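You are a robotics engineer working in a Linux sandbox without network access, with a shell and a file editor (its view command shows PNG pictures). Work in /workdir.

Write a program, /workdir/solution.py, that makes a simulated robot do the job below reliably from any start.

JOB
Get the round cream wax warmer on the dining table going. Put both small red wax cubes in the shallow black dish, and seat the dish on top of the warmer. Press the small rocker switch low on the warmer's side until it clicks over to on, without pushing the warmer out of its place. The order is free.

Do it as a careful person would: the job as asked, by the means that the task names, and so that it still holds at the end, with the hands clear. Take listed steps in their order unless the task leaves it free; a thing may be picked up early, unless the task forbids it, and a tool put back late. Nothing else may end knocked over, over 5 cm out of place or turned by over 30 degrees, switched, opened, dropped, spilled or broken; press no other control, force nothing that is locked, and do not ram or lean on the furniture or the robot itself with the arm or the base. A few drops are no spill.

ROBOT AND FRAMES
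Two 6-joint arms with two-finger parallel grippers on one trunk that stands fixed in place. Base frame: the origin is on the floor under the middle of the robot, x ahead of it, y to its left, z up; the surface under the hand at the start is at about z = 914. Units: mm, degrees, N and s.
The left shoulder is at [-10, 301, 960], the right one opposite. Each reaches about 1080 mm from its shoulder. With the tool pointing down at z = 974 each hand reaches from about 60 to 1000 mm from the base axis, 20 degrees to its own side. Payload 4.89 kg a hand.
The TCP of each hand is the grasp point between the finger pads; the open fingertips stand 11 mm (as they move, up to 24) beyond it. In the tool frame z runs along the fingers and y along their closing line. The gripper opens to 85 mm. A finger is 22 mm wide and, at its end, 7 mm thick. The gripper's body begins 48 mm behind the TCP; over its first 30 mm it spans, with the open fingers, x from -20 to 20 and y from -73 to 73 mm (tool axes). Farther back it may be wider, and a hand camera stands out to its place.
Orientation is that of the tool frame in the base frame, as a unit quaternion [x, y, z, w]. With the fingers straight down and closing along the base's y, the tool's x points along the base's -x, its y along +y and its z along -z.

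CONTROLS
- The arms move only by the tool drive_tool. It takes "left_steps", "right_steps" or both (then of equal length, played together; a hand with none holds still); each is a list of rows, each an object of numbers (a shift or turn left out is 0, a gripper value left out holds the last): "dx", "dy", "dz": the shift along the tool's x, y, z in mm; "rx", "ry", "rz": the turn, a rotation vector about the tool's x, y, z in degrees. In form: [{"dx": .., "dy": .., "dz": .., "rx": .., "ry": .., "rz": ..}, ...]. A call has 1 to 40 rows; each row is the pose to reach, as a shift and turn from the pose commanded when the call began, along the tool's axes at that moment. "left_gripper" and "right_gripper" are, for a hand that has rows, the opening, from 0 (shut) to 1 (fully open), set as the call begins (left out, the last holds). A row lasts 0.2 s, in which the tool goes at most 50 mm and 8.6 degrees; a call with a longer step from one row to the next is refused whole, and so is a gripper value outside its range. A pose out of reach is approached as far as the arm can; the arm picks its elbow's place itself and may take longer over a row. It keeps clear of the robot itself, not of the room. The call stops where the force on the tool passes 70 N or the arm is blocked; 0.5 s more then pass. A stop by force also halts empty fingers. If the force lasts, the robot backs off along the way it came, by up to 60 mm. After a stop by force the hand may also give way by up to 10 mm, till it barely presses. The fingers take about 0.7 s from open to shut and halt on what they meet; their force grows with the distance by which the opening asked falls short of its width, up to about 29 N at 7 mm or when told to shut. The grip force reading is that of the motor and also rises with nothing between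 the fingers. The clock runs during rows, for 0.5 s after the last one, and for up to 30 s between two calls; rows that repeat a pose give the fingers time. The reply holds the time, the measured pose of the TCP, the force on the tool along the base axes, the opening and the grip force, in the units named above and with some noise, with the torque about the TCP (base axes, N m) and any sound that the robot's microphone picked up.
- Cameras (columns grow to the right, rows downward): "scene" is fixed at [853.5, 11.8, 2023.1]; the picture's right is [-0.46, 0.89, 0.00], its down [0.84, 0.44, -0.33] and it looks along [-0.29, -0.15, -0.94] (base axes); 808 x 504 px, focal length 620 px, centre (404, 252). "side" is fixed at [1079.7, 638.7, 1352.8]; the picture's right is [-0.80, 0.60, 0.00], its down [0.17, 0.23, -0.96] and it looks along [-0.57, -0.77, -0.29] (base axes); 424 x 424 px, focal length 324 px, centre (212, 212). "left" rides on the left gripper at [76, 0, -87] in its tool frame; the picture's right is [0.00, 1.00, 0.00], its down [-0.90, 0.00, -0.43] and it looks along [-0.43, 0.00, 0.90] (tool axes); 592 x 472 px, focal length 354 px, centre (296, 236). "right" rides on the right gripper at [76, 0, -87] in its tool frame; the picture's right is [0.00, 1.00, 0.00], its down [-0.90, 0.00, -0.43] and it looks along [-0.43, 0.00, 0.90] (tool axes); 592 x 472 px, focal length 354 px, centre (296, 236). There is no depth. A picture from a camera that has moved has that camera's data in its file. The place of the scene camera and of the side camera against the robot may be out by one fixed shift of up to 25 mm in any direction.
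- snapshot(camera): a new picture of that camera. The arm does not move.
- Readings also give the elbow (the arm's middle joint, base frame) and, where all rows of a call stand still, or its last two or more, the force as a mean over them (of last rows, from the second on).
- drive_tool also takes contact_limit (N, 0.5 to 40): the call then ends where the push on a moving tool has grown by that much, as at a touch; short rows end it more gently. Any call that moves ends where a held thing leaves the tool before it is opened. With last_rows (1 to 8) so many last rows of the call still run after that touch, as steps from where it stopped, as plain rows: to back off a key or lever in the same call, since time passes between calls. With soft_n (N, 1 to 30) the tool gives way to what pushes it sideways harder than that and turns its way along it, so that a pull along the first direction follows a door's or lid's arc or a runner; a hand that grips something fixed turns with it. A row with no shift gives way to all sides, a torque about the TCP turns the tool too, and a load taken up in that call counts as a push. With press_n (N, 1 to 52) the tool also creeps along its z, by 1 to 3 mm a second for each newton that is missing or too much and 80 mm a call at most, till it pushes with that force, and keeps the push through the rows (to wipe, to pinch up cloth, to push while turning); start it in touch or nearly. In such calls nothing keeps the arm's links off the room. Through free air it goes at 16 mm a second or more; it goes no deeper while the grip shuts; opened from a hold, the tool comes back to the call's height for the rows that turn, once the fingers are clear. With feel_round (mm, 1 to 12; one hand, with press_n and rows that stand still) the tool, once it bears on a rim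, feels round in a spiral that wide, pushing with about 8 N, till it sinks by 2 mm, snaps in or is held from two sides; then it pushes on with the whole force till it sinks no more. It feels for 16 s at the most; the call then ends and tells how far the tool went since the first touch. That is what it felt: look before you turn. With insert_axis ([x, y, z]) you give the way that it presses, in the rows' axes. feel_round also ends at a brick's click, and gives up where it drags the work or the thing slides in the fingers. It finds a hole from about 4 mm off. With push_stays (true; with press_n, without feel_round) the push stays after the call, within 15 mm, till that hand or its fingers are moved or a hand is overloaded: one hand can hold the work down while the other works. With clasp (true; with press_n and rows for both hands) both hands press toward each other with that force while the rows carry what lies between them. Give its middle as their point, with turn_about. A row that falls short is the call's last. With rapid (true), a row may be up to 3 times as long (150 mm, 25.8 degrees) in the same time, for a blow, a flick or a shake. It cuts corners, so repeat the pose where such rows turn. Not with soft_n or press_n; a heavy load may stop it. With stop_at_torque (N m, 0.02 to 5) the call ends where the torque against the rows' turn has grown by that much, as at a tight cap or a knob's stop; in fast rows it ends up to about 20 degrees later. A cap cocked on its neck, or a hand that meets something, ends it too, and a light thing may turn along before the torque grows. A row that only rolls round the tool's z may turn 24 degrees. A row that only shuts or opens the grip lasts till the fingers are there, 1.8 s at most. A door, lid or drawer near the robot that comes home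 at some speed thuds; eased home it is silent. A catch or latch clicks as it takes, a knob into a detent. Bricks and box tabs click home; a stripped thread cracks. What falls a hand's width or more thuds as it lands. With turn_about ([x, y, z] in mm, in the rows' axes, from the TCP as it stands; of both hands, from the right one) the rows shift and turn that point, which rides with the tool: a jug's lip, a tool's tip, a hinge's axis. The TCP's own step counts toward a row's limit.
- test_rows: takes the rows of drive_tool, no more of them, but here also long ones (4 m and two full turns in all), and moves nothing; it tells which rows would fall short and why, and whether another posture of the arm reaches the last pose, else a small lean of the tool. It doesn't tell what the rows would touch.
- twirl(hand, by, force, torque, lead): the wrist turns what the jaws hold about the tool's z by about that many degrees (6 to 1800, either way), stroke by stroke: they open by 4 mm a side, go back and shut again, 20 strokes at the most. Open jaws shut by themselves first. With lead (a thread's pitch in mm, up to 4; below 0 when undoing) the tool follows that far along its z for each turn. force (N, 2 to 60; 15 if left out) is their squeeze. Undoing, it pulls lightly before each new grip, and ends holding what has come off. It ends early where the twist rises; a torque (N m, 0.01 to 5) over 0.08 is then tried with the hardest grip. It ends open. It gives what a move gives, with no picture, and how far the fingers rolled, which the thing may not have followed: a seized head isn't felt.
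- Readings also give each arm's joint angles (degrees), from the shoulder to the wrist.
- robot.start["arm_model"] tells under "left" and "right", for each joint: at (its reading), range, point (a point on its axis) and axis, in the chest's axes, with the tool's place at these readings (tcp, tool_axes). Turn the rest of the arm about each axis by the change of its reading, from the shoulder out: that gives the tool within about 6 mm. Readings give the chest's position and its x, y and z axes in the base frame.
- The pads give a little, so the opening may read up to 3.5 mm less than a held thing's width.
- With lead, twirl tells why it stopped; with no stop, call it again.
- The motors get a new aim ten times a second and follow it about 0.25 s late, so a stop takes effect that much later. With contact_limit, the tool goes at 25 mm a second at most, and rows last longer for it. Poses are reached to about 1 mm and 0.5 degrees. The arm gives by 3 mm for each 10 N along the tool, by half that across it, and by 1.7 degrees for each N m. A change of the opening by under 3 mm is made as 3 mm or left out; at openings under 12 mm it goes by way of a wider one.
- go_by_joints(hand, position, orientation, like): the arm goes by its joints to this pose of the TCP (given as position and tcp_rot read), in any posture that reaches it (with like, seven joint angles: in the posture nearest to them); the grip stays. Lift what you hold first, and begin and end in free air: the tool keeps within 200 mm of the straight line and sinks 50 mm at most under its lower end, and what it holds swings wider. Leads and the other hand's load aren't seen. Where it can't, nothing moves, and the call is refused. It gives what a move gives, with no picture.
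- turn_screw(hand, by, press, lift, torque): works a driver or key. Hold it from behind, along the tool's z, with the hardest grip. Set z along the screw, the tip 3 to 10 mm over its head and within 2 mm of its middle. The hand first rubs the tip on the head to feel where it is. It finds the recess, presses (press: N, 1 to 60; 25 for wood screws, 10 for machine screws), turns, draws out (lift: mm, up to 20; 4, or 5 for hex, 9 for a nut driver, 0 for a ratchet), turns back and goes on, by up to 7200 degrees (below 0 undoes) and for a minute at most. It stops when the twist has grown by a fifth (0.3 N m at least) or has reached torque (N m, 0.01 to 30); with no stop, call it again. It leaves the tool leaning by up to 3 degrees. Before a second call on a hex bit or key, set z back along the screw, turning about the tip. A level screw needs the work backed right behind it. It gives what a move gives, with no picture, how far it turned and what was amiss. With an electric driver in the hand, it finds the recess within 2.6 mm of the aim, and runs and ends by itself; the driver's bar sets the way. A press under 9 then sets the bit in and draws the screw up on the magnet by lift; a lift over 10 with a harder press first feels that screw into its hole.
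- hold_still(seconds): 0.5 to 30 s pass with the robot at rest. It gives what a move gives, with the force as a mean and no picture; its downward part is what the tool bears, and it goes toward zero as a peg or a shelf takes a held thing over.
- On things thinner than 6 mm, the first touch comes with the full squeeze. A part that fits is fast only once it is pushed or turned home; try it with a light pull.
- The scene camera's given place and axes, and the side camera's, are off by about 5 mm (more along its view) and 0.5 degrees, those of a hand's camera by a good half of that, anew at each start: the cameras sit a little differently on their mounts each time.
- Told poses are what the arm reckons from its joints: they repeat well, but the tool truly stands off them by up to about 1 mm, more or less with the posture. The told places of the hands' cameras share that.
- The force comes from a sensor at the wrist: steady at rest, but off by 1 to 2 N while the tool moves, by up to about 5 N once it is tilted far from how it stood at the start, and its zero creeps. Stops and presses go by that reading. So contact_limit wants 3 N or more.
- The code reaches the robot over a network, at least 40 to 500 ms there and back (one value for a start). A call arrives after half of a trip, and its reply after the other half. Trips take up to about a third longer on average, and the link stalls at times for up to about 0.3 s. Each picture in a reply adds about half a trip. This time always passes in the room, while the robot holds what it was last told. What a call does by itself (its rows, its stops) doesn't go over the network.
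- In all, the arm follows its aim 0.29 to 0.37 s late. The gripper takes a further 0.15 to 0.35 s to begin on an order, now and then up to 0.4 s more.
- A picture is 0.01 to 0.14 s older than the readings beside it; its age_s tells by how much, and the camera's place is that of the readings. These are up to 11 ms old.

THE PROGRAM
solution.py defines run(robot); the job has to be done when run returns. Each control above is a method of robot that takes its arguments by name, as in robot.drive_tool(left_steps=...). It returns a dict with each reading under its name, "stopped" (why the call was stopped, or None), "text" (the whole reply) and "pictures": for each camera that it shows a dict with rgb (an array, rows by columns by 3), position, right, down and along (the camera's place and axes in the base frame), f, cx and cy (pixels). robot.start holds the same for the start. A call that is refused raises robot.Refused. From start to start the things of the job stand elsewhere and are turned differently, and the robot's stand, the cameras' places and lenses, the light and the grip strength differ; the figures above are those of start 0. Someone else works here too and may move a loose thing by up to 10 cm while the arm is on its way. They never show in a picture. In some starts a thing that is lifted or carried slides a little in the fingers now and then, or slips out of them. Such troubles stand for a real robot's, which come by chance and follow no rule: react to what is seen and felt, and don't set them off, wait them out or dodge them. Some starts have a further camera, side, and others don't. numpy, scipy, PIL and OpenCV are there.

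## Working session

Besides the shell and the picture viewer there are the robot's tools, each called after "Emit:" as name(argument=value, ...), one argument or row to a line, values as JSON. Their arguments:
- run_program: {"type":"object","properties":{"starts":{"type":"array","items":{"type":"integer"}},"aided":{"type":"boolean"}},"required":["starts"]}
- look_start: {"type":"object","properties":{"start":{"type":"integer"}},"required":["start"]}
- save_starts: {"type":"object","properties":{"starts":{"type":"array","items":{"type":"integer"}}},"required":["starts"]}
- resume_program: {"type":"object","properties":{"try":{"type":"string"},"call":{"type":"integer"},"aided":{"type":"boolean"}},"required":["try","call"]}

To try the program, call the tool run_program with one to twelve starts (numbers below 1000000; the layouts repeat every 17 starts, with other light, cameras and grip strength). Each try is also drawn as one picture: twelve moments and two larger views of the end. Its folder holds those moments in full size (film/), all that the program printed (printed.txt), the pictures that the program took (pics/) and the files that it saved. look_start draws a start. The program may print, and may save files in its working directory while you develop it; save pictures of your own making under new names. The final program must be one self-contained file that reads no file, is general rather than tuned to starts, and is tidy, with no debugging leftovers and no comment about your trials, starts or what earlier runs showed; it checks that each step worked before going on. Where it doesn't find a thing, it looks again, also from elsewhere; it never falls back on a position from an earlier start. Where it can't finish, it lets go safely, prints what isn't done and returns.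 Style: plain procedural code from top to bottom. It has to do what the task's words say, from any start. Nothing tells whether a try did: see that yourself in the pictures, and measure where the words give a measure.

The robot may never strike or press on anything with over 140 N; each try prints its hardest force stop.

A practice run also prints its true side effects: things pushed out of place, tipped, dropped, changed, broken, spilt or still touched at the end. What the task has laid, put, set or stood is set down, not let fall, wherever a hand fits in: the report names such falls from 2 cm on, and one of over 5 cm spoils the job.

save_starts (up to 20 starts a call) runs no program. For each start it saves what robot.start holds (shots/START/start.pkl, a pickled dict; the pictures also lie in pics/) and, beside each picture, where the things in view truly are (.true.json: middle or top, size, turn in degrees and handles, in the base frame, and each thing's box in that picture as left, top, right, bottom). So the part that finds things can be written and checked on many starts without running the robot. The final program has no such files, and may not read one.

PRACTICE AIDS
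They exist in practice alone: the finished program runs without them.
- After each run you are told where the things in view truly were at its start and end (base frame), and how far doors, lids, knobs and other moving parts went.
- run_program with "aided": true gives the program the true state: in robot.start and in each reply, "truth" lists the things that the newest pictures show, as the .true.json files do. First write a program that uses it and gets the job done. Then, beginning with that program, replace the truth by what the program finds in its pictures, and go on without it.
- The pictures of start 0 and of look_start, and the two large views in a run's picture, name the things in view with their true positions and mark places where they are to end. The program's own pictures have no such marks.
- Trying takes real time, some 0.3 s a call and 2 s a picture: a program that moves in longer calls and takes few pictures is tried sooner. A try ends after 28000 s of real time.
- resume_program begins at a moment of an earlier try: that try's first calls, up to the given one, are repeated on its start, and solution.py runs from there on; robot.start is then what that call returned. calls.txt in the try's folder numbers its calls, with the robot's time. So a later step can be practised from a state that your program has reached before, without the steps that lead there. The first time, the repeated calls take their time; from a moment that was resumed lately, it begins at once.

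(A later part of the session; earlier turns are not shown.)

View /workdir/pics/sc0.jpg

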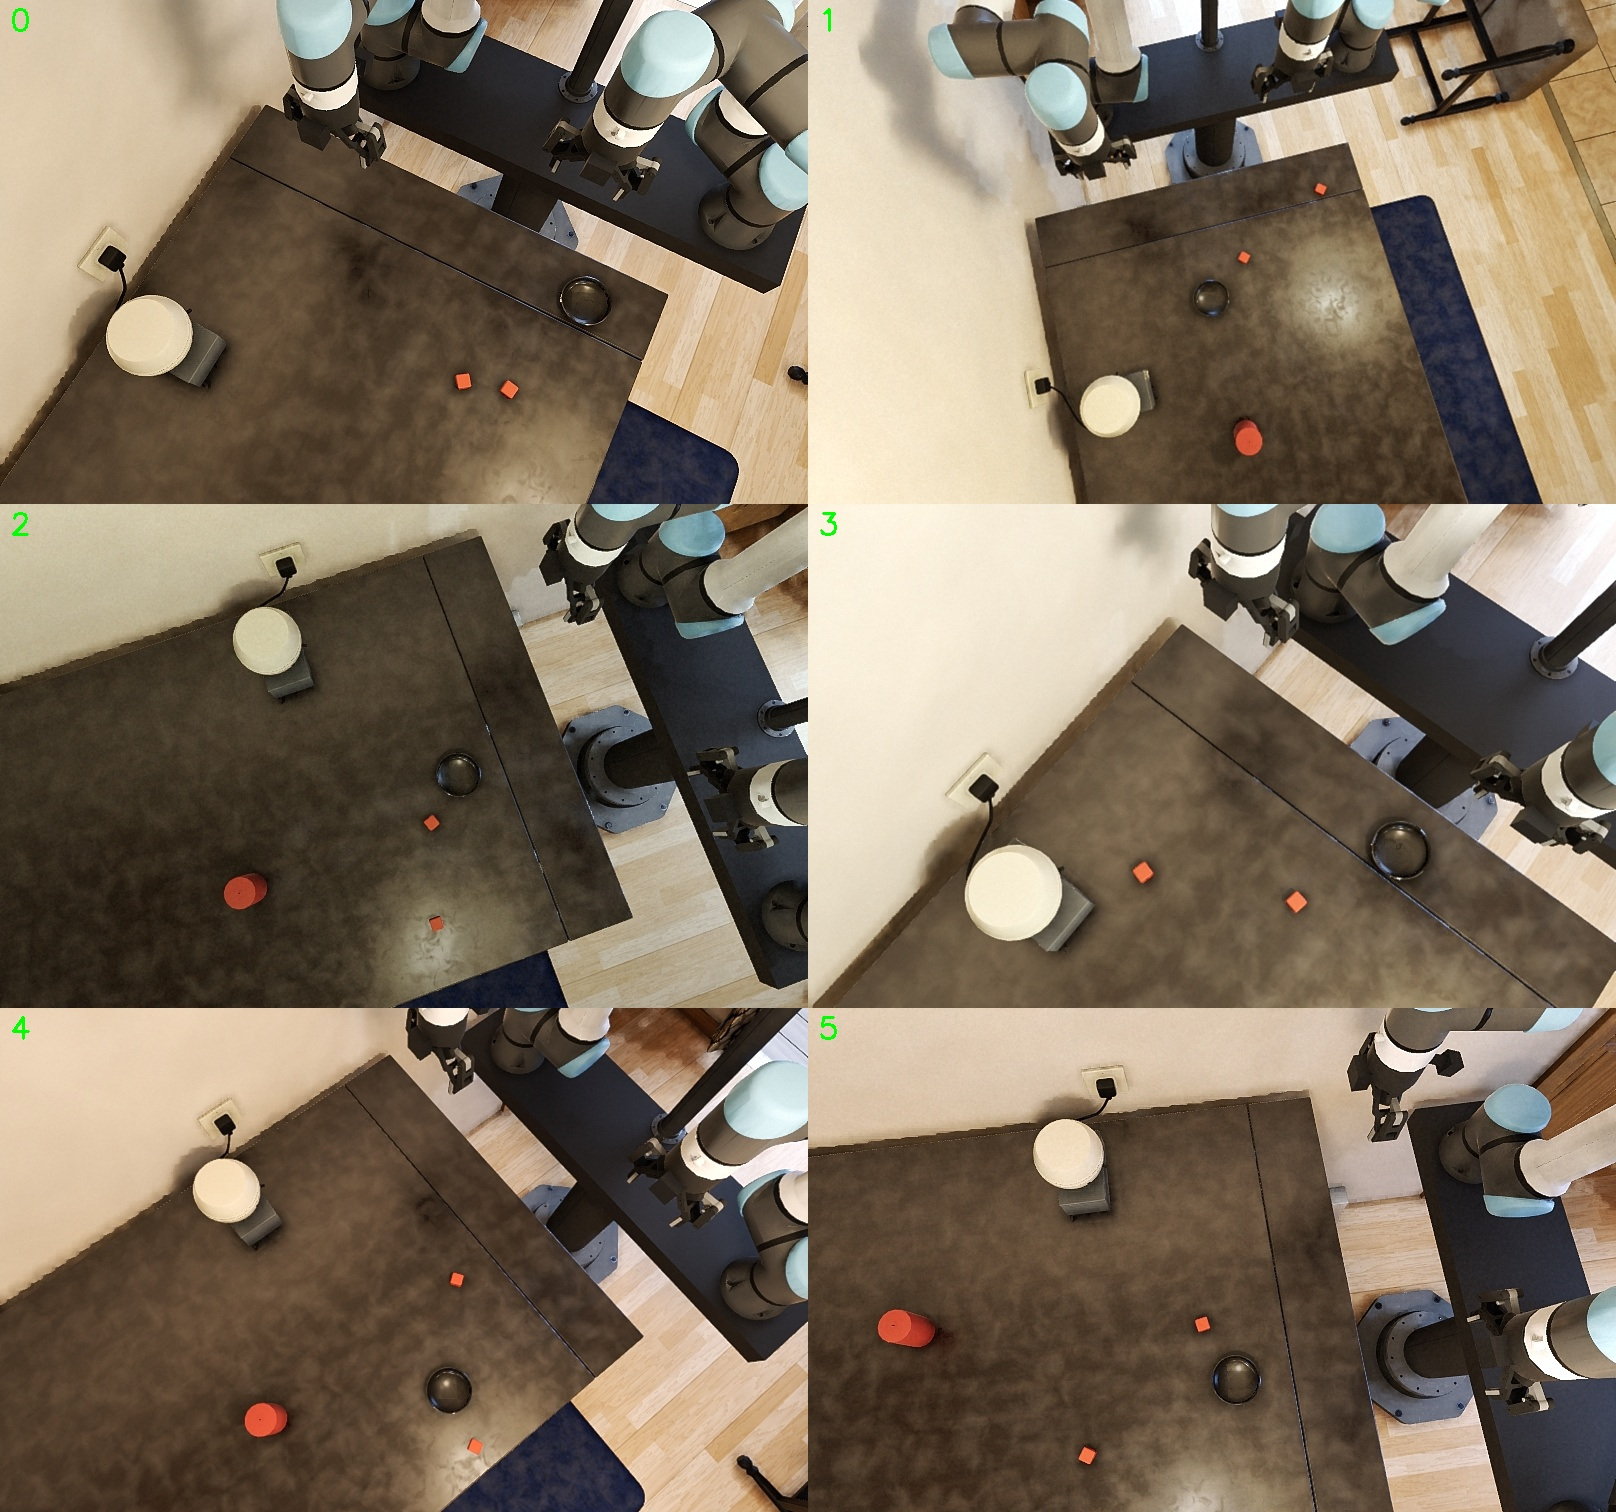

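View /workdir/pics/sc6.jpg

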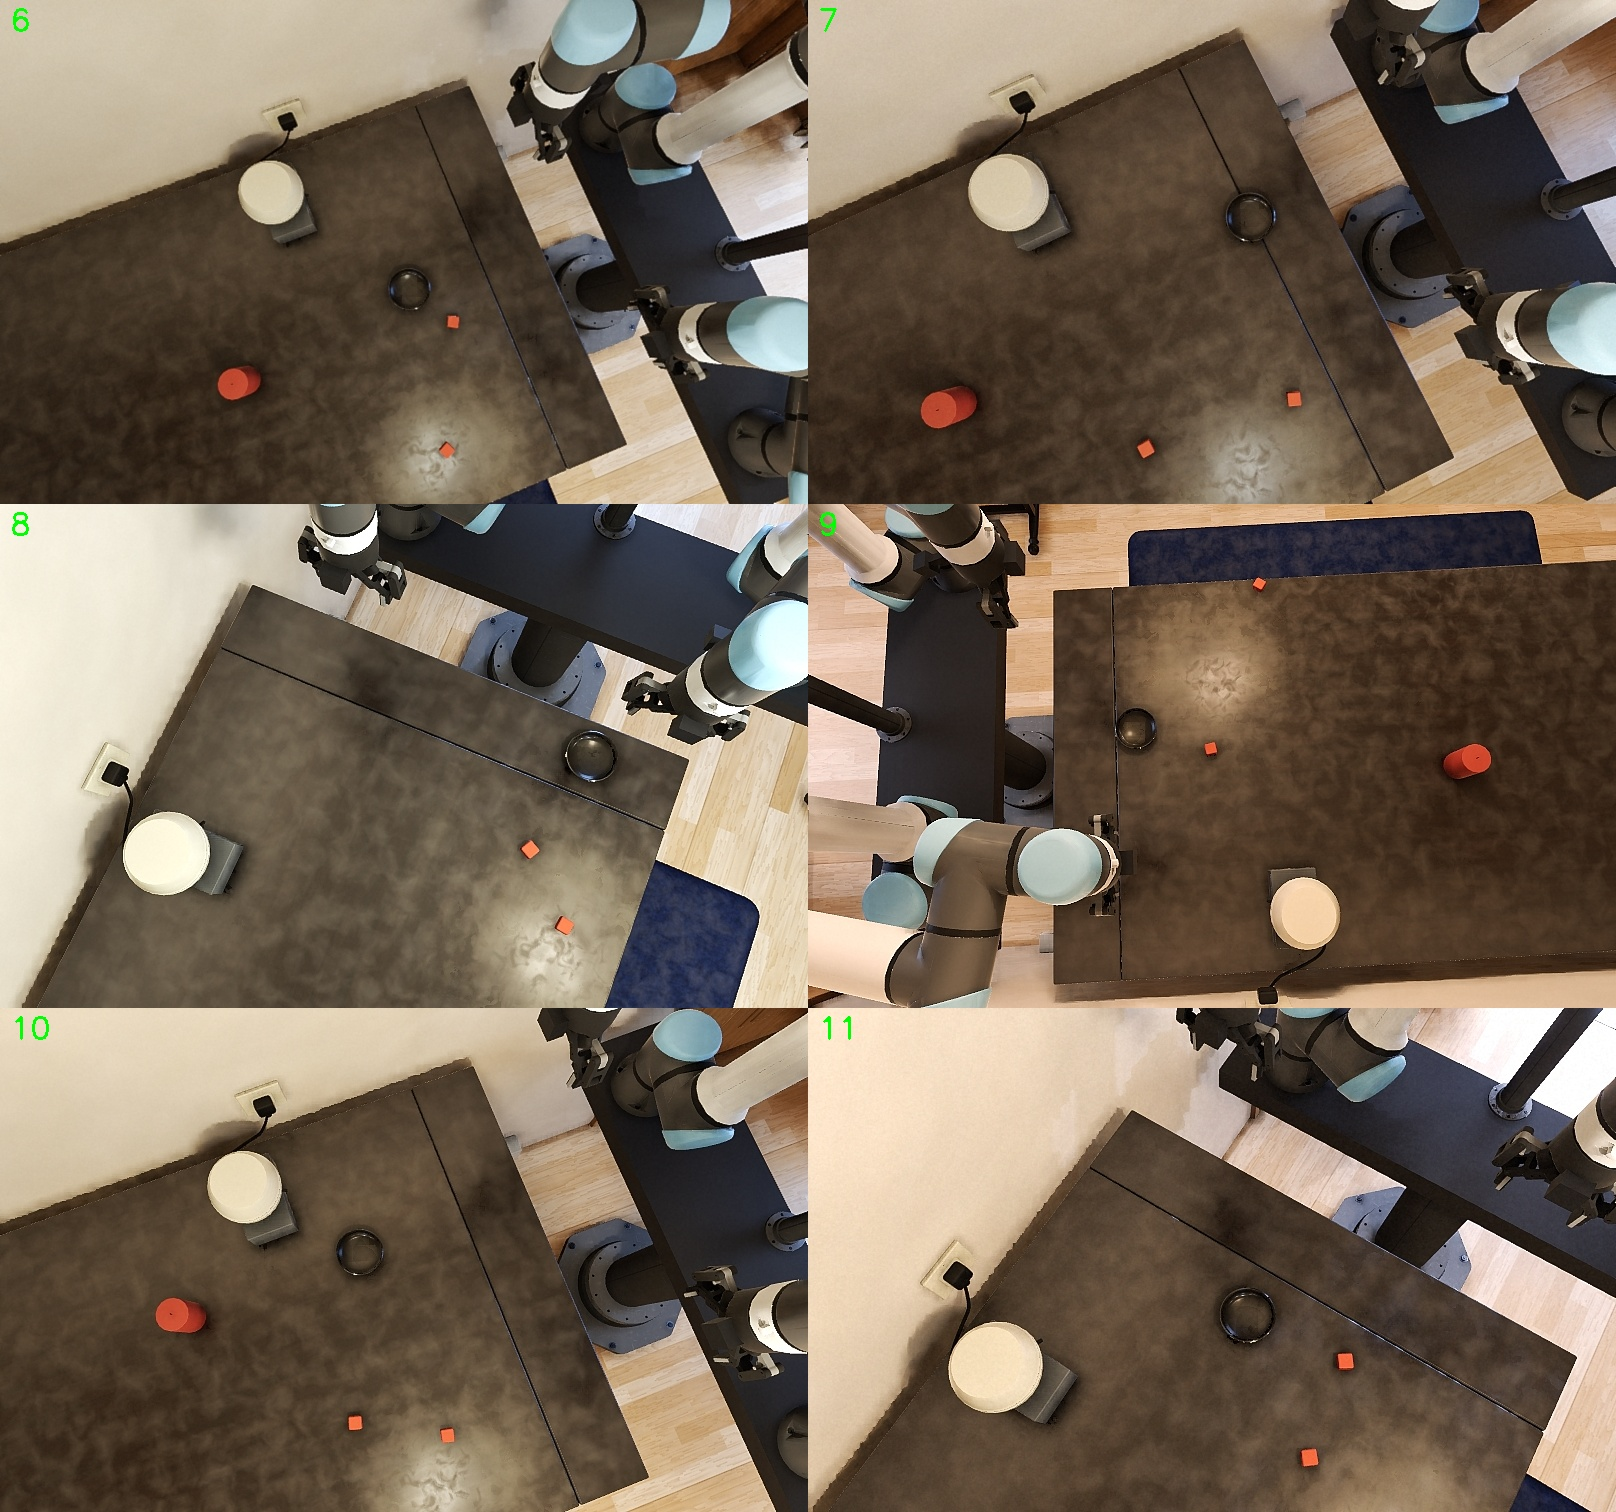

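View /workdir/pics/sc12.jpg

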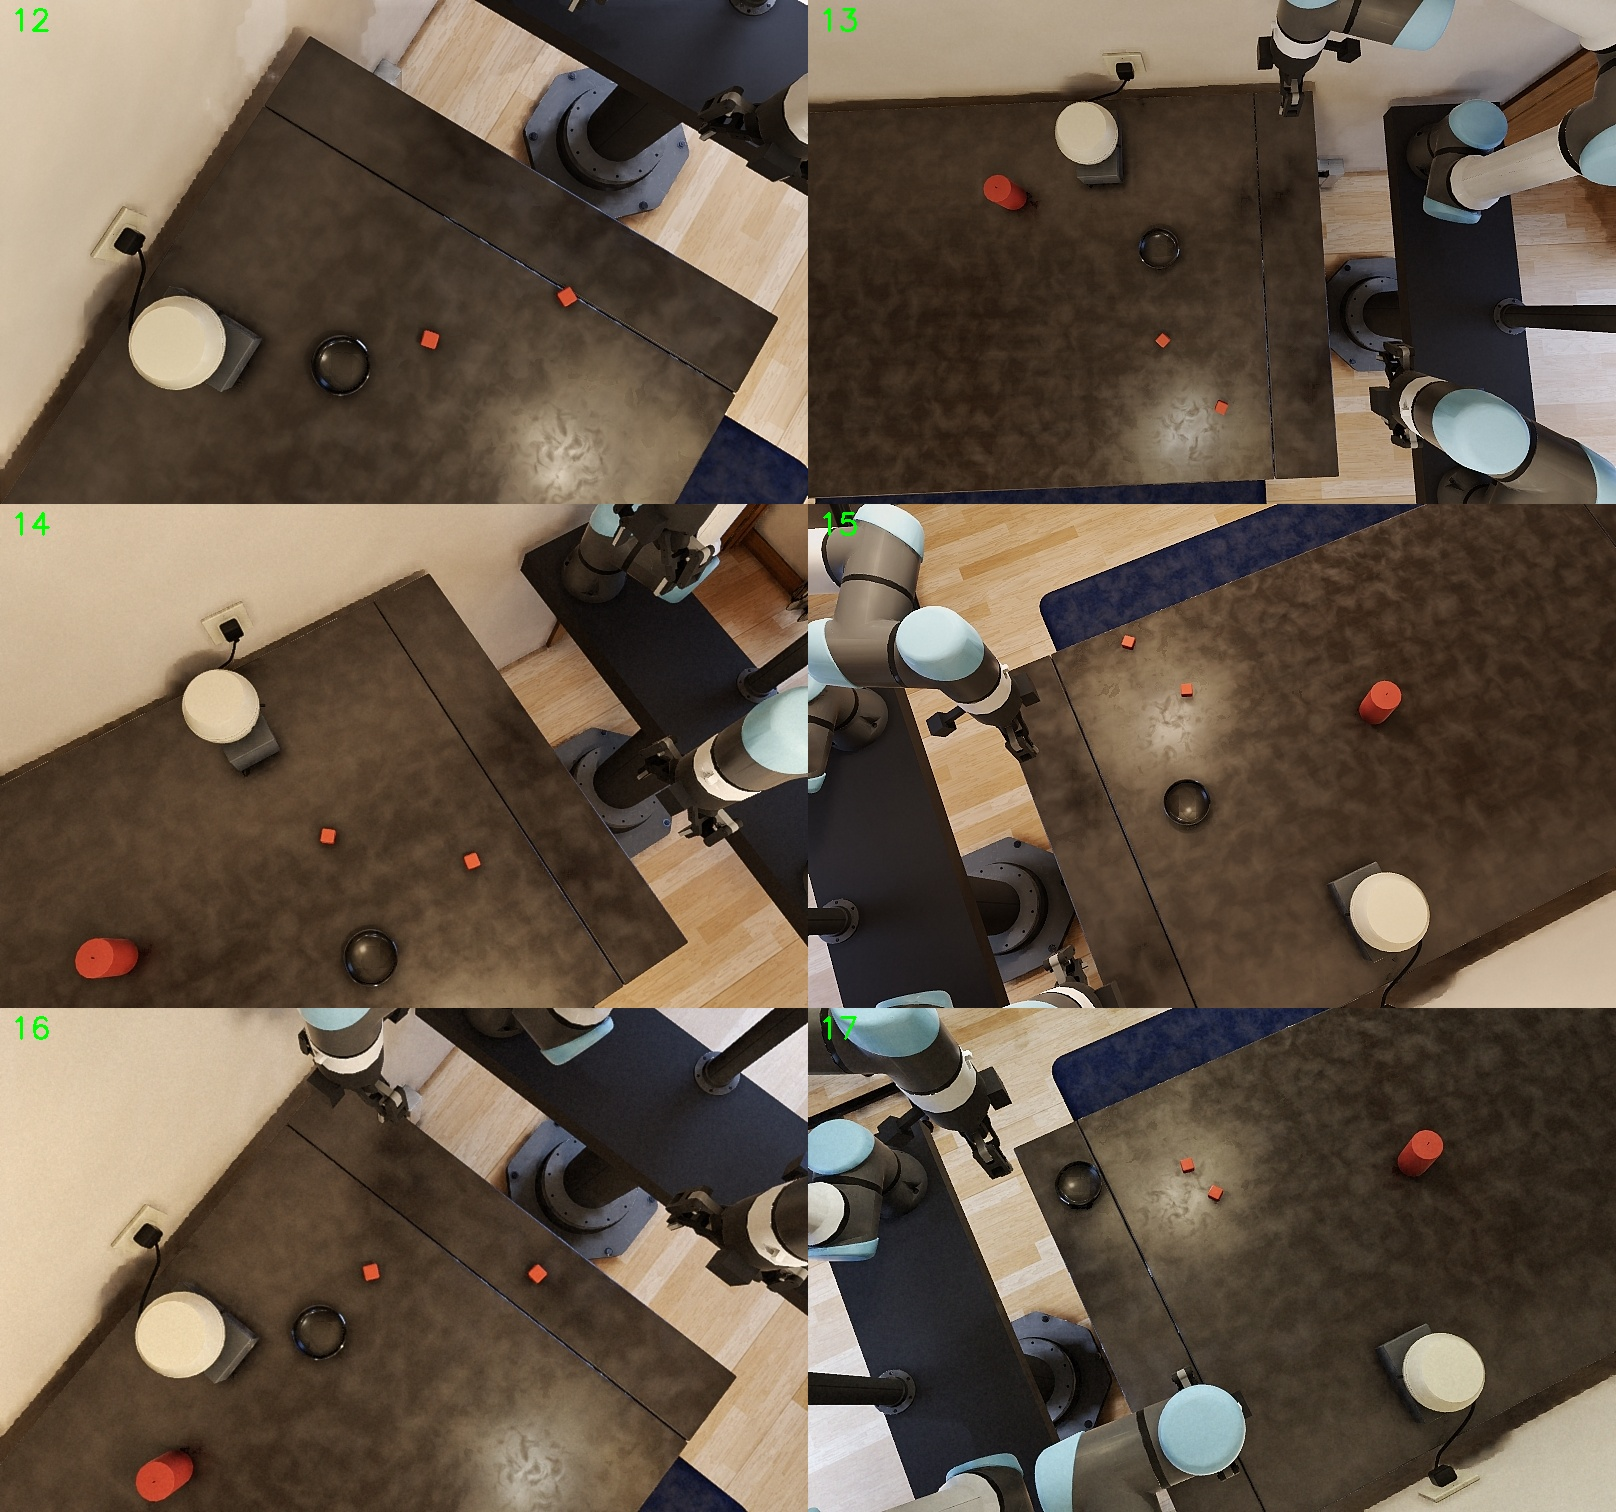

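```bash
cd /workdir; python3 - <<'E'
import pickle,json,numpy as np,cv2
ims=[]
for i in range(20):
    s=pickle.load(open(f'shots/{i}/start.pkl','rb'))
    for c in ('side','right','left'):
        t=json.load(open(f'shots/{i}/pics/000_{c}.true.json'))['things']
        for o in t:
            if o['name']=='wax warmer' and 'box' in o:
                l,tp,r,b=o['box']
                if r-l<55 or b-tp<50: continue
                m=int((r-l)*.8);cx,cy=(l+r)//2,(tp+b)//2+10
                im=cv2.getRectSubPix(s['pictures'][c]['rgb'][:,:,::-1].copy(),(2*m,2*m),(cx,cy))
                im=cv2.resize(im,(260,260),interpolation=cv2.INTER_CUBIC)
                cv2.putText(im,f'{i}{c}',(5,20),0,.6,(0,255,0),1)
                ims.append(im)
print(len(ims))
ims=ims[:18]
while len(ims)%6: ims.append(np.zeros_like(ims[0]))
cv2.imwrite('pics/a.jpg',np.vstack([np.hstack(ims[j:j+6]) for j in range(0,len(ims),6)]))
E
```

```text
6
```

View /workdir/pics/a.jpg

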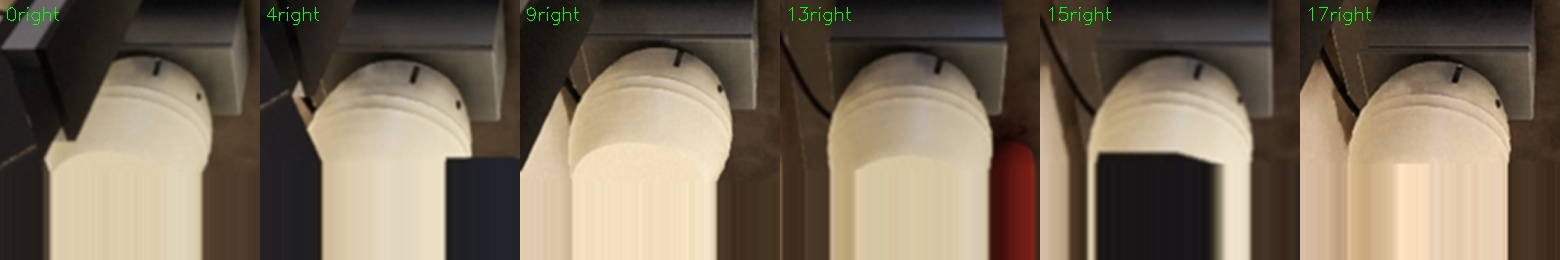

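```bash
cd /workdir; cat > kin.py <<'E'
import pickle,numpy as np
from scipy.spatial.transform import Rotation as Rot
from scipy.optimize import least_squares
S=pickle.load(open('/workdir/shots/0/start.pkl','rb'))
M=S['arm_model']; CH=np.array(S['chest position'])
def fk(hand,q):
    m=M[hand]; R=np.eye(3); t=np.zeros(3); pts=[]
    for i in range(7):
        p=np.array(m['point'][i]); pts.append(R@p+t+CH)
        a=np.array(m['axis'][i])
        if np.linalg.norm(a)<.5: continue
        r=Rot.from_rotvec(a/np.linalg.norm(a)*np.radians(q[i]-m['at'][i])).as_matrix()
        t=t+R@(p-r@p); R=R@r
    return R@np.array(m['tcp'])+t+CH, R@np.array(m['tool_axes']).T, np.array(pts)
def ik(hand,p,R,q0=None):
    q0=np.array(M[hand]['at'] if q0 is None else q0,float)
    def res(x):
        a,b,_=fk(hand,x)
        return np.r_[a-p,300*Rot.from_matrix(b@R.T).as_rotvec(),x[2]]
    r=least_squares(res,q0)
    return r.x,np.linalg.norm(r.fun)
def tool(heading,lean,roll=0):
    D=np.diag([-1.,1,-1])
    return Rot.from_euler('z',heading,degrees=True).as_matrix()@Rot.from_euler('y',-lean,degrees=True).as_matrix()@D@Rot.from_euler('z',roll,degrees=True).as_matrix()
if __name__=='__main__':
    np.set_printoptions(precision=0,suppress=True,linewidth=200)
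    for w in ([850,-430],[950,-480]):
        for lean in (0,15,30,45):
          for roll in (90,-90):
            for dz in (0,40):
                p=np.array([w[0]-40,w[1],1080+dz]);q,e=ik('right',p,tool(0,lean,roll),[3,30,0,60,77,90,roll])
                print(w,lean,roll,dz,q,round(e,1),fk('right',q)[2][3:,1])
        sw=np.array([w[0]-62,w[1]+23,1010.])
        for lean in (60,75,90):
            for roll in (0,90,-90,180):
                q,e=ik('right',sw,tool(-20,lean,roll),[3,30,0,90,100,90,roll])
                print('sw',w,lean,roll,q,round(e,1),fk('right',q)[2][3:].ravel())
E
python3 kin.py
```

```text
[850, -430] 0 90 0 [-11.  35.  -0.  52.  88.  90.  79.] 0.0 [-460. -535. -411. -430.]
[850, -430] 0 90 40 [-11.  36.  -0.  45.  81.  90.  79.] 0.0 [-461. -535. -411. -430.]
[850, -430] 0 -90 0 [ -11.   35.    0.   52.   88.   90. -101.] 0.0 [-460. -535. -411. -430.]
[850, -430] 0 -90 40 [ -11.   36.   -0.   45.   81.   90. -101.] 0.0 [-461. -535. -411. -430.]
[850, -430] 15 90 0 [-12.  26.  -0.  71. 112.  87.  78.] 0.0 [-453. -534. -410. -430.]
[850, -430] 15 90 40 [-12.  26.   0.  66. 107.  87.  78.] 0.0 [-452. -534. -410. -430.]
[850, -430] 15 -90 0 [ -12.   26.    0.   71.  112.   87. -102.] 0.0 [-453. -534. -410. -430.]
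[850, -430] 15 -90 40 [ -12.   26.   -0.   66.  107.   87. -102.] 0.0 [-452. -534. -410. -430.]
[850, -430] 30 90 0 [-13.  21.  -0.  86. 137.  83.  79.] 0.0 [-448. -534. -410. -430.]
[850, -430] 30 90 40 [-13.  20.   0.  82. 131.  83.  79.] 0.0 [-446. -534. -410. -430.]
[850, -430] 30 -90 0 [ -13.   21.    0.   86.  137.   83. -101.] 0.0 [-448. -534. -410. -430.]
[850, -430] 30 -90 40 [ -13.   20.   -0.   82.  131.   83. -101.] 0.0 [-446. -534. -410. -430.]
[850, -430] 45 90 0 [-14.  20.  -0.  98. 161.  80.  80.] 0.0 [-449. -535. -412. -430.]
[850, -430] 45 90 40 [-14.  17.   0.  94. 156.  80.  80.] 0.0 [-445. -535. -412. -430.]
[850, -430] 45 -90 0 [ -14.   20.    0.   98.  161.   80. -100.] 0.0 [-449. -535. -412. -430.]
[850, -430] 45 -90 40 [ -14.   17.   -0.   94.  156.   80. -100.] 0.0 [-445. -535. -412. -430.]
sw [850, -430] 60 0 [ -5.  29.   0. 109. 196. 103.   7.] 0.0 [ 263. -432. 1333.  528. -457. 1045.  540. -331. 1045.  672. -365. 1081.]
sw [850, -430] 60 90 [ -5.  29.  -0. 109. 196. 103.  97.] 0.0 [ 263. -432. 1333.  528. -457. 1045.  540. -331. 1045.  672. -365. 1081.]
sw [850, -430] 60 -90 [ -5.  29.   0. 109. 196. 103. -83.] 0.0 [ 263. -432. 1333.  528. -457. 1045.  540. -331. 1045.  672. -365. 1081.]
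sw [850, -430] 60 180 [ -5.  29.  -0. 109. 196. 103. 187.] 0.0 [ 263. -432. 1333.  528. -457. 1045.  540. -331. 1045.  672. -365. 1081.]
sw [850, -430] 75 0 [ -5.  37.  -0. 109. 220. 105.   4.] 0.0 [ 313. -434. 1301.  531. -451.  976.  542. -325.  976.  659. -360. 1047.]
sw [850, -430] 75 90 [ -5.  37.   0. 109. 220. 105.  94.] 0.0 [ 313. -434. 1301.  531. -451.  976.  542. -325.  976.  659. -360. 1047.]
sw [850, -430] 75 -90 [ -5.  37.  -0. 109. 220. 105. -86.] 0.0 [ 313. -434. 1301.  531. -451.  976.  542. -325.  976.  659. -360. 1047.]
sw [850, -430] 75 180 [ -5.  37.  -0. 109. 220. 105. 184.] 0.0 [ 313. -434. 1301.  531. -452.  976.  542. -325.  976.  659. -360. 1047.]
sw [850, -430] 90 0 [ -4.  46.   0. 106. 242. 106.  -0.] 0.0 [ 365. -437. 1255.  551. -451.  910.  561. -324.  910.  654. -358. 1010.]
sw [850, -430] 90 90 [ -4.  46.   0. 106. 242. 106.  90.] 0.0 [ 365. -437. 1255.  551. -451.  910.  561. -324.  910.  654. -358. 1010.]
sw [850, -430] 90 -90 [ -4.  46.  -0. 106. 242. 106. -90.] 0.0 [ 365. -437. 1255.  551. -451.  910.  561. -324.  910.  654. -358. 1010.]
sw [850, -430] 90 180 [ -4.  46.  -0. 106. 242. 106. 180.] 0.0 [ 365. -437. 1255.  551. -451.  910.  561. -324.  910.  654. -358. 1010.]
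[950, -480] 0 90 0 [-13.  64.  -0.  -0.  65.  90.  77.] 6.1 [-500. -580. -457. -480.]
[950, -480] 0 90 40 [-13.  61.  -0.  -0.  64.  90.  77.] 19.8 [-499. -579. -455. -478.]
[950, -480] 0 -90 0 [ -13.   64.    0.   -0.   65.   90. -103.] 6.1 [-500. -580. -457. -480.]
[950, -480] 0 -90 40 [ -13.   61.   -0.   -0.   64.   90. -103.] 19.8 [-499. -579. -455. -478.]
[950, -480] 15 90 0 [-14.  43.   0.  44. 102.  86.  76.] 0.0 [-484. -580. -456. -480.]
[950, -480] 15 90 40 [-14.  44.   0.  37.  95.  86.  76.] 0.0 [-485. -580. -456. -480.]
[950, -480] 15 -90 0 [ -14.   43.   -0.   44.  102.   86. -104.] 0.0 [-484. -580. -456. -480.]
[950, -480] 15 -90 40 [ -14.   44.   -0.   37.   95.   86. -104.] 0.0 [-485. -580. -456. -480.]
[950, -480] 30 90 0 [-15.  35.   0.  64. 129.  82.  77.] 0.0 [-478. -580. -457. -480.]
[950, -480] 30 90 40 [-15.  35.   0.  60. 123.  82.  77.] 0.0 [-477. -580. -457. -480.]
[950, -480] 30 -90 0 [ -15.   35.    0.   64.  129.   82. -103.] 0.0 [-478. -580. -457. -480.]
[950, -480] 30 -90 40 [ -15.   35.   -0.   60.  123.   82. -103.] 0.0 [-477. -580. -457. -480.]
[950, -480] 45 90 0 [-16.  33.   0.  78. 154.  78.  78.] 0.0 [-478. -582. -460. -480.]
[950, -480] 45 90 40 [-16.  31.   0.  74. 149.  78.  78.] 0.0 [-475. -582. -460. -480.]
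[950, -480] 45 -90 0 [ -16.   33.    0.   78.  154.   78. -102.] 0.0 [-478. -581. -460. -480.]
[950, -480] 45 -90 40 [ -16.   31.    0.   74.  149.   78. -102.] 0.0 [-475. -581. -460. -480.]
sw [950, -480] 60 0 [ -9.  38.   0.  91. 189.  99.   6.] 0.0 [ 321. -455. 1293.  621. -503. 1045.  641. -377. 1045.  772. -415. 1081.]
sw [950, -480] 60 90 [ -9.  38.  -0.  91. 189.  99.  96.] 0.0 [ 321. -455. 1293.  621. -503. 1045.  641. -377. 1045.  772. -415. 1081.]
sw [950, -480] 60 -90 [ -9.  38.  -0.  91. 189.  99. -84.] 0.0 [ 321. -455. 1293.  621. -503. 1045.  641. -377. 1045.  772. -415. 1081.]
sw [950, -480] 60 180 [ -9.  38.   0.  91. 189.  99. 186.] 0.0 [ 321. -455. 1293.  621. -503. 1045.  641. -377. 1045.  772. -415. 1081.]
sw [950, -480] 75 0 [ -9.  45.  -0.  92. 211. 101.   3.] 0.0 [ 357. -458. 1261.  623. -499.  976.  642. -373.  976.  759. -410. 1047.]
sw [950, -480] 75 90 [ -9.  45.   0.  92. 211. 101.  93.] 0.0 [ 357. -458. 1261.  623. -499.  976.  642. -373.  976.  759. -410. 1047.]
sw [950, -480] 75 -90 [ -9.  45.  -0.  92. 211. 101. -87.] 0.0 [ 357. -458. 1261.  623. -499.  976.  642. -373.  976.  759. -410. 1047.]
sw [950, -480] 75 180 [ -9.  45.  -0.  92. 211. 101. 183.] 0.0 [ 357. -458. 1261.  623. -499.  976.  642. -373.  976.  759. -410. 1047.]
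sw [950, -480] 90 0 [ -8.  53.   0.  88. 231. 102.  -0.] 0.0 [ 398. -463. 1214.  642. -500.  910.  661. -374.  910.  754. -408. 1010.]
sw [950, -480] 90 90 [ -8.  53.  -0.  88. 231. 102.  90.] 0.0 [ 398. -463. 1214.  642. -500.  910.  661. -374.  910.  754. -408. 1010.]
sw [950, -480] 90 -90 [ -8.  53.   0.  88. 231. 102. -90.] 0.0 [ 398. -463. 1214.  642. -500.  910.  661. -374.  910.  754. -408. 1010.]
sw [950, -480] 90 180 [ -8.  53.  -0.  88. 231. 102. 180.] 0.0 [ 398. -463. 1214.  642. -500.  910.  661. -374.  910.  754. -408. 1010.]
```

```bash
cd /workdir; cat > lib0.py <<'E'
import numpy as np, cv2
from scipy.spatial.transform import Rotation as Rot
np.set_printoptions(precision=1,suppress=True,linewidth=200)
def tool(heading,lean,roll=0):
    return (Rot.from_euler('ZY',[heading,-lean],degrees=True)*Rot.from_euler('y',180,degrees=True)*Rot.from_euler('z',roll,degrees=True)).as_matrix()
def pose(st,h): return np.array(st[h+'_position'],float),Rot.from_quat(st[h+'_tcp_rot']).as_matrix()
def move(robot,st,h,p,R=None,step=40,turn=7,grip=None,hold=1,**kw):
    p0,R0=pose(st,h)
    if R is None:R=R0
    d=R0.T@(np.array(p,float)-p0); r=Rot.from_matrix(R0.T@R).as_rotvec(degrees=True)
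    n=int(max(1,np.ceil(np.linalg.norm(d)/step),np.ceil(np.linalg.norm(r)/turn)))
    rows=[dict(zip(('dx','dy','dz','rx','ry','rz'),map(float,np.r_[d,r]*k/n))) for k in list(range(1,n+1))+[n]*hold]
    a={h+'_steps':rows}
    if grip is not None:a[h+'_gripper']=grip
    o=robot.drive_tool(**a,**kw)
    print(h,'->',np.array(p),'at',o[h+'_position'],'F',o[h+'_ft_force'],'op',o[h+'_opening'],o['stopped'],'pics',list(o.get('pictures',{})))
    return o
def T(st,name): return [t for t in st['truth'] if t['name']==name]
E
cat lib0.py > solution.py; cat >> solution.py <<'E'
def run(robot):
    st=robot.start
    W=np.array(T(st,'wax warmer')[0]['centre']); sw=np.array(T(st,'wax warmer switch')[0]['centre']); D=np.array(T(st,'wax dish')[0]['centre'])
    def u(a): return np.array([np.cos(np.radians(a)),np.sin(np.radians(a)),0])
    st=move(robot,st,'right',W+[-60,10,150],tool(-20,10)); print(st['text']); print({k:v for k,v in st.items() if k not in('text','pictures')})
    o=robot.snapshot(camera='right'); print(o['text']); print(list(o))
    st=move(robot,st,'right',sw-u(-20)*120+[0,0,80],tool(-20,40)); robot.snapshot(camera='right')
    st=move(robot,st,'right',sw-u(-20)*40+[0,0,35],tool(-20,58)); robot.snapshot(camera='right')
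    st=move(robot,st,'right',sw-u(-20)*15+[0,0,30],tool(-20,58)); robot.snapshot(camera='right')
    st=move(robot,st,'right',sw-u(-20)*80+[0,0,35],tool(-20,58))
    st=move(robot,st,'right',sw-u(-65)*45+[0,0,30],tool(-65,55)); robot.snapshot(camera='right')
    st=move(robot,st,'right',sw-u(-65)*100+[0,0,100],tool(-45,45)); robot.snapshot(camera='right')
    st=move(robot,st,'left',D+[30,0,120],tool(0,0)); robot.snapshot(camera='left')
    st=move(robot,st,'left',D+[20,0,45],tool(0,0)); robot.snapshot(camera='left')
    st=move(robot,st,'left',D+[0,0,120],tool(-90,0))
    st=move(robot,st,'left',D+[0,20,55],tool(-90,45)); robot.snapshot(camera='left')
E
```

```text
(no output)
```

Emit:
run_program(
  starts=[0],
  aided=true,
)

```text
start 0: the program ran to its end; ended at 27 s after 20 calls; force stops 0; side effects: none; picture: runs/002_start0/film.png
truly, at the start (base frame, mm): wax cube middle [640.0, 131.0, 923.0], turned 80.0 degrees; wax dish middle [431.0, 189.0, 924.0], turned 132.0 degrees; wax cube middle [664.0, 54.0, 923.0], turned 126.0 degrees; wax warmer middle [850.0, -430.0, 1022.0], turned -170.0 degrees; wax warmer switch middle [789.0, -408.0, 1005.0], turned to -0.0 degrees (shut 0.0, open 40.0)
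truly, at the end (base frame, mm): wax cube middle [640.0, 131.0, 923.0], turned 80.0 degrees; wax dish middle [493.0, 148.0, 924.0], turned 138.0 degrees; wax cube middle [664.0, 54.0, 923.0], turned 126.0 degrees; wax warmer middle [850.0, -430.0, 1022.0], turned -170.0 degrees; wax warmer switch middle [789.0, -408.0, 1005.0], turned to -0.0 degrees (shut 0.0, open 40.0); pocket change tin lid middle [843.0, -425.0, 973.0], turned to -0.0 degrees (shut 0.0, open 108.0); pocket change tin middle [841.0, -425.0, 941.0], turned 90.0 degrees; wax warmer cord middle [837.0, -538.0, 960.0]; wax warmer plug middle [770.0, -588.0, 1000.0], turned 180.0 degrees; pillar candle middle [1050.0, -60.0, 959.0], turned 90.0 degrees
truly, parts that move: wax warmer switch turns from 0 (shut) to 40 (open) degrees: -0 at the start, -0 to -0 on the way, -0 at the end; pocket change tin lid turns from 0 (shut) to 108 (open) degrees: -0 at the start, -0 to -0 on the way, -0 at the end
cube', 'centre': [640.0, 131.0, 923.0], 'size': [24.0, 24.0, 18.0], 'yaw': 80.0, 'tilt': 0, 'foot_top_z': [914.0, 932.0]}, {'name': 'wax dish', 'centre': [431.0, 189.0, 924.0], 'size': [92.0, 88.0, 20.0], 'yaw': 132.0, 'tilt': 0, 'foot_top_z': [914.0, 934.0]}, {'name': 'wax cube', 'centre': [664.0, 54.0, 923.0], 'size': [24.0, 24.0, 18.0], 'yaw': 126.0, 'tilt': 0, 'foot_top_z': [914.0, 932.0]}, {'name': 'wax warmer', 'centre': [850.0, -430.0, 1022.0], 'size': [131.0, 131.0, 90.0], 'yaw': -170.0, 'tilt': 0, 'foot_top_z': [977.0, 1067.0]}, {'name': 'wax warmer switch', 'centre': [789.0, -408.0, 1005.0], 'handles': [[785.0, -406.0, 1003.0]], 'moves': 'turns', 'axis': [0.34, 0.94, 0.0], 'pivot': [794.0, -410.0, 1007.0], 'now': -0.0, 'shut_open': [0.0, 40.0]}, {'name': 'pocket change tin lid', 'centre': [843.0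, -425.0, 973.0], 'handles': [[895.0, -425.0, 973.0]], 'moves': 'turns', 'axis': [0.0, -1.0, 0.0], 'pivot': [796.0, -425.0, 970.0], 'now': -0.0, 'shut_open': [0.0, 108.0]}, {'name': 'wax warmer plug', 'centre': [770.0, -588.0, 1000.0], 'size': [36.0, 40.0, 43.0], 'yaw': 180.0, 'tilt': 90, 'foot_top_z': [980.0, 1020.0]}, {'name': 'pocket change tin', 'centre': [841.0, -425.0, 941.0], 'size': [150.0, 90.0, 55.0], 'yaw': 90.0, 'tilt': 0, 'foot_top_z': [914.0, 969.0]}, {'name': 'wax warmer cord', 'centre': [837.0, -538.0, 960.0], 'corners': [[770.0, -577.0, 970.0], [775.0, -580.0, 957.0], [890.0, -501.0, 978.0], [888.0, -475.0, 989.0]], 'top_z': 989.0}]}
taken
['stopped', 'text', 'taken', 'truth', 'pictures']
right -> [ 676.2 -367.  1085. ] at [676.2, -366.9, 1085.2] F [-2.3, 0.6, -1.2] op 85.2 None pics []
right -> [ 751.4 -394.3 1040. ] at [750.8, -394.2, 1039.5] F [-3.6, 0.9, -2.4] op 85.2 None pics []
right -> [ 774.9 -402.9 1035. ] at [775.6, -402.7, 1035.5] F [-3.9, 1.6, -1.9] op 85.2 None pics []
right -> [ 713.8 -380.6 1040. ] at [713.6, -381.0, 1040.3] F [-3.4, 1.4, -2.8] op 85.2 None pics []
right -> [ 770.  -367.2 1035. ] at [769.6, -367.1, 1034.0] F [-1.3, 1.0, -2.3] op 85.2 None pics []
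right -> [ 746.7 -317.4 1105. ] at [747.0, -317.2, 1105.9] F [-1.6, 1.1, -2.0] op 85.2 None pics []
left -> [ 461.  189. 1044.] at [460.4, 189.3, 1043.8] F [0.1, 0.0, 0.3] op 85.2 None pics []
left -> [451. 189. 969.] at [452.1, 189.0, 969.0] F [0.0, 0.0, 0.5] op 85.2 None pics []
left -> [ 431.  189. 1044.] at [430.1, 189.3, 1043.8] F [-0.4, -0.4, 0.0] op 85.2 None pics []
left -> [431. 209. 979.] at [431.5, 208.6, 979.4] F [-0.5, -0.9, -1.0] op 85.2 None pics []
```

```bash
cd /workdir; ls -R runs/002_start0 | head -60; cat runs/002_start0/calls.txt | cut -c1-150; head -c 1500 runs/002_start0/printed.txt; cat > mont.py <<'E'
import sys,cv2,numpy as np
out,cols,scale=sys.argv[1],int(sys.argv[2]),float(sys.argv[3])
ims=[]
for f in sys.argv[4:]:
    im=cv2.imread(f); im=cv2.resize(im,None,fx=scale,fy=scale,interpolation=cv2.INTER_AREA)
    cv2.putText(im,'/'.join(f.split('/')[-3:]).replace('pics/','')[:-4],(4,14),0,.45,(0,255,0),1); ims.append(im)
h=max(i.shape[0] for i in ims);w=max(i.shape[1] for i in ims)
ims=[cv2.copyMakeBorder(i,0,h-i.shape[0],0,w-i.shape[1],0) for i in ims]
while len(ims)%cols: ims.append(np.zeros_like(ims[0]))
cv2.imwrite(out,np.vstack([np.hstack(ims[j:j+cols]) for j in range(0,len(ims),cols)]),[1,92])
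E
python3 mont.py pics/a.jpg 3 1 $(ls runs/002_start0/pics/*.png | grep -v 000_)
```

```text
runs/002_start0:
calls.txt
film
film.png
pics
printed.txt
solution.py

runs/002_start0/film:
00_0s.png
01_0s.png
02_5s.png
03_5s.png
04_11s.png
05_11s.png
06_18s.png
07_18s.png
08_24s.png
09_24s.png
10_27s.png
11_27s.png

runs/002_start0/pics:
000_left.json
000_left.png
000_right.json
000_right.png
000_scene.json
000_scene.png
000_side.json
000_side.png
002_right.json
002_right.png
005_right.json
005_right.png
007_right.json
007_right.png
009_right.json
009_right.png
013_right.json
013_right.png
015_right.json
015_right.png
018_left.json
018_left.png
020_left.json
020_left.png
024_left.json
024_left.png
1 2.8 s drive_tool
2 3.0 s snapshot
3 5.2 s drive_tool
4 5.5 s snapshot
5 7.3 s drive_tool
6 7.5 s snapshot
7 8.9 s drive_tool
8 9.2 s snapshot
9 11.0 s drive_tool
10 13.5 s drive_tool
11 13.8 s snapshot
12 15.8 s drive_tool
13 16.0 s snapshot
14 18.4 s drive_tool
15 18.7 s snapshot
16 20.3 s drive_tool
17 20.5 s snapshot
18 24.3 s drive_tool
19 26.8 s drive_tool
20 27.0 s snapshot
right -> [ 790. -420. 1172.] at [790.7, -420.3, 1171.7] F [-1.1, 0.7, -0.6] op 85.2 None pics []
clock: 2.8
left_position: [380.1, 77.3, 1236.9]
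left_tcp_rot: [0.0, 1.0, 0.0, 0.0]
left_ft_force: [-0.5, 0.0, -0.1]
left_torque: [0.01, -0.06, -0.02]
left_opening: 85.2
left_gripper_force: 0.1
left_joint angles: [30.3, -4.2, 0.0, 80.1, 76.0, 90.0, 30.3]
left_elbow: [30.0, 429.9, 1383.9]
right_position: [790.7, -420.3, 1171.7]
right_tcp_rot: [0.174, 0.981, -0.014, 0.085]
right_ft_force: [-1.1, 0.7, -0.6]
right_torque: [-0.1, -0.15, 0.0]
right_opening: 85.2
right_gripper_force: 0.0
right_joint angles: [-10.0, 26.8, 0.0, 55.3, 91.9, 91.6, 9.9]
right_elbow: [249.9, -447.0, 1339.0]
right joints allow a turn about the tool's z of: [160.0, -180.0]
chest position: [0.0, 0.0, 959.9]
chest axes: [[1.0, 0.0, 0.0], [0.0, 1.0, -0.0001], [0.0, 0.0001, 1.0]]
{'stopped': None, 'clock': 2.8, 'left_position': [380.1, 77.3, 1236.9], 'left_tcp_rot': [0.0, 1.0, 0.0, 0.0], 'left_ft_force': [-0.5, 0.0, -0.1], 'left_torque': [0.01, -0.06, -0.02], 'left_opening': 85.2, 'left_gripper_force': 0.1, 'left_joint angles': [30.3, -4.2, 0.0, 80.1, 76.0, 90.0, 30.3], 'left_elbow': [30.0, 429.9, 1383.9], 'right_position': [790.7, -420.3, 1171.7], 'right_tcp_rot': [0.174, 0.981, -0.014, 0.085], 'right_ft_force': [-1.1, 0.7, -0.6], 'right_torque': [-0.1, -0.15, 0.0], 'right_opening': 85.2, 'right_gripper_force': 0.0, 'right_joint angles': [-10.0, 26.8, 0.0, 55.3, 91.9, 91.6, 9.9], 'right_elbow': [249.9, -447.0, 1339.
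```

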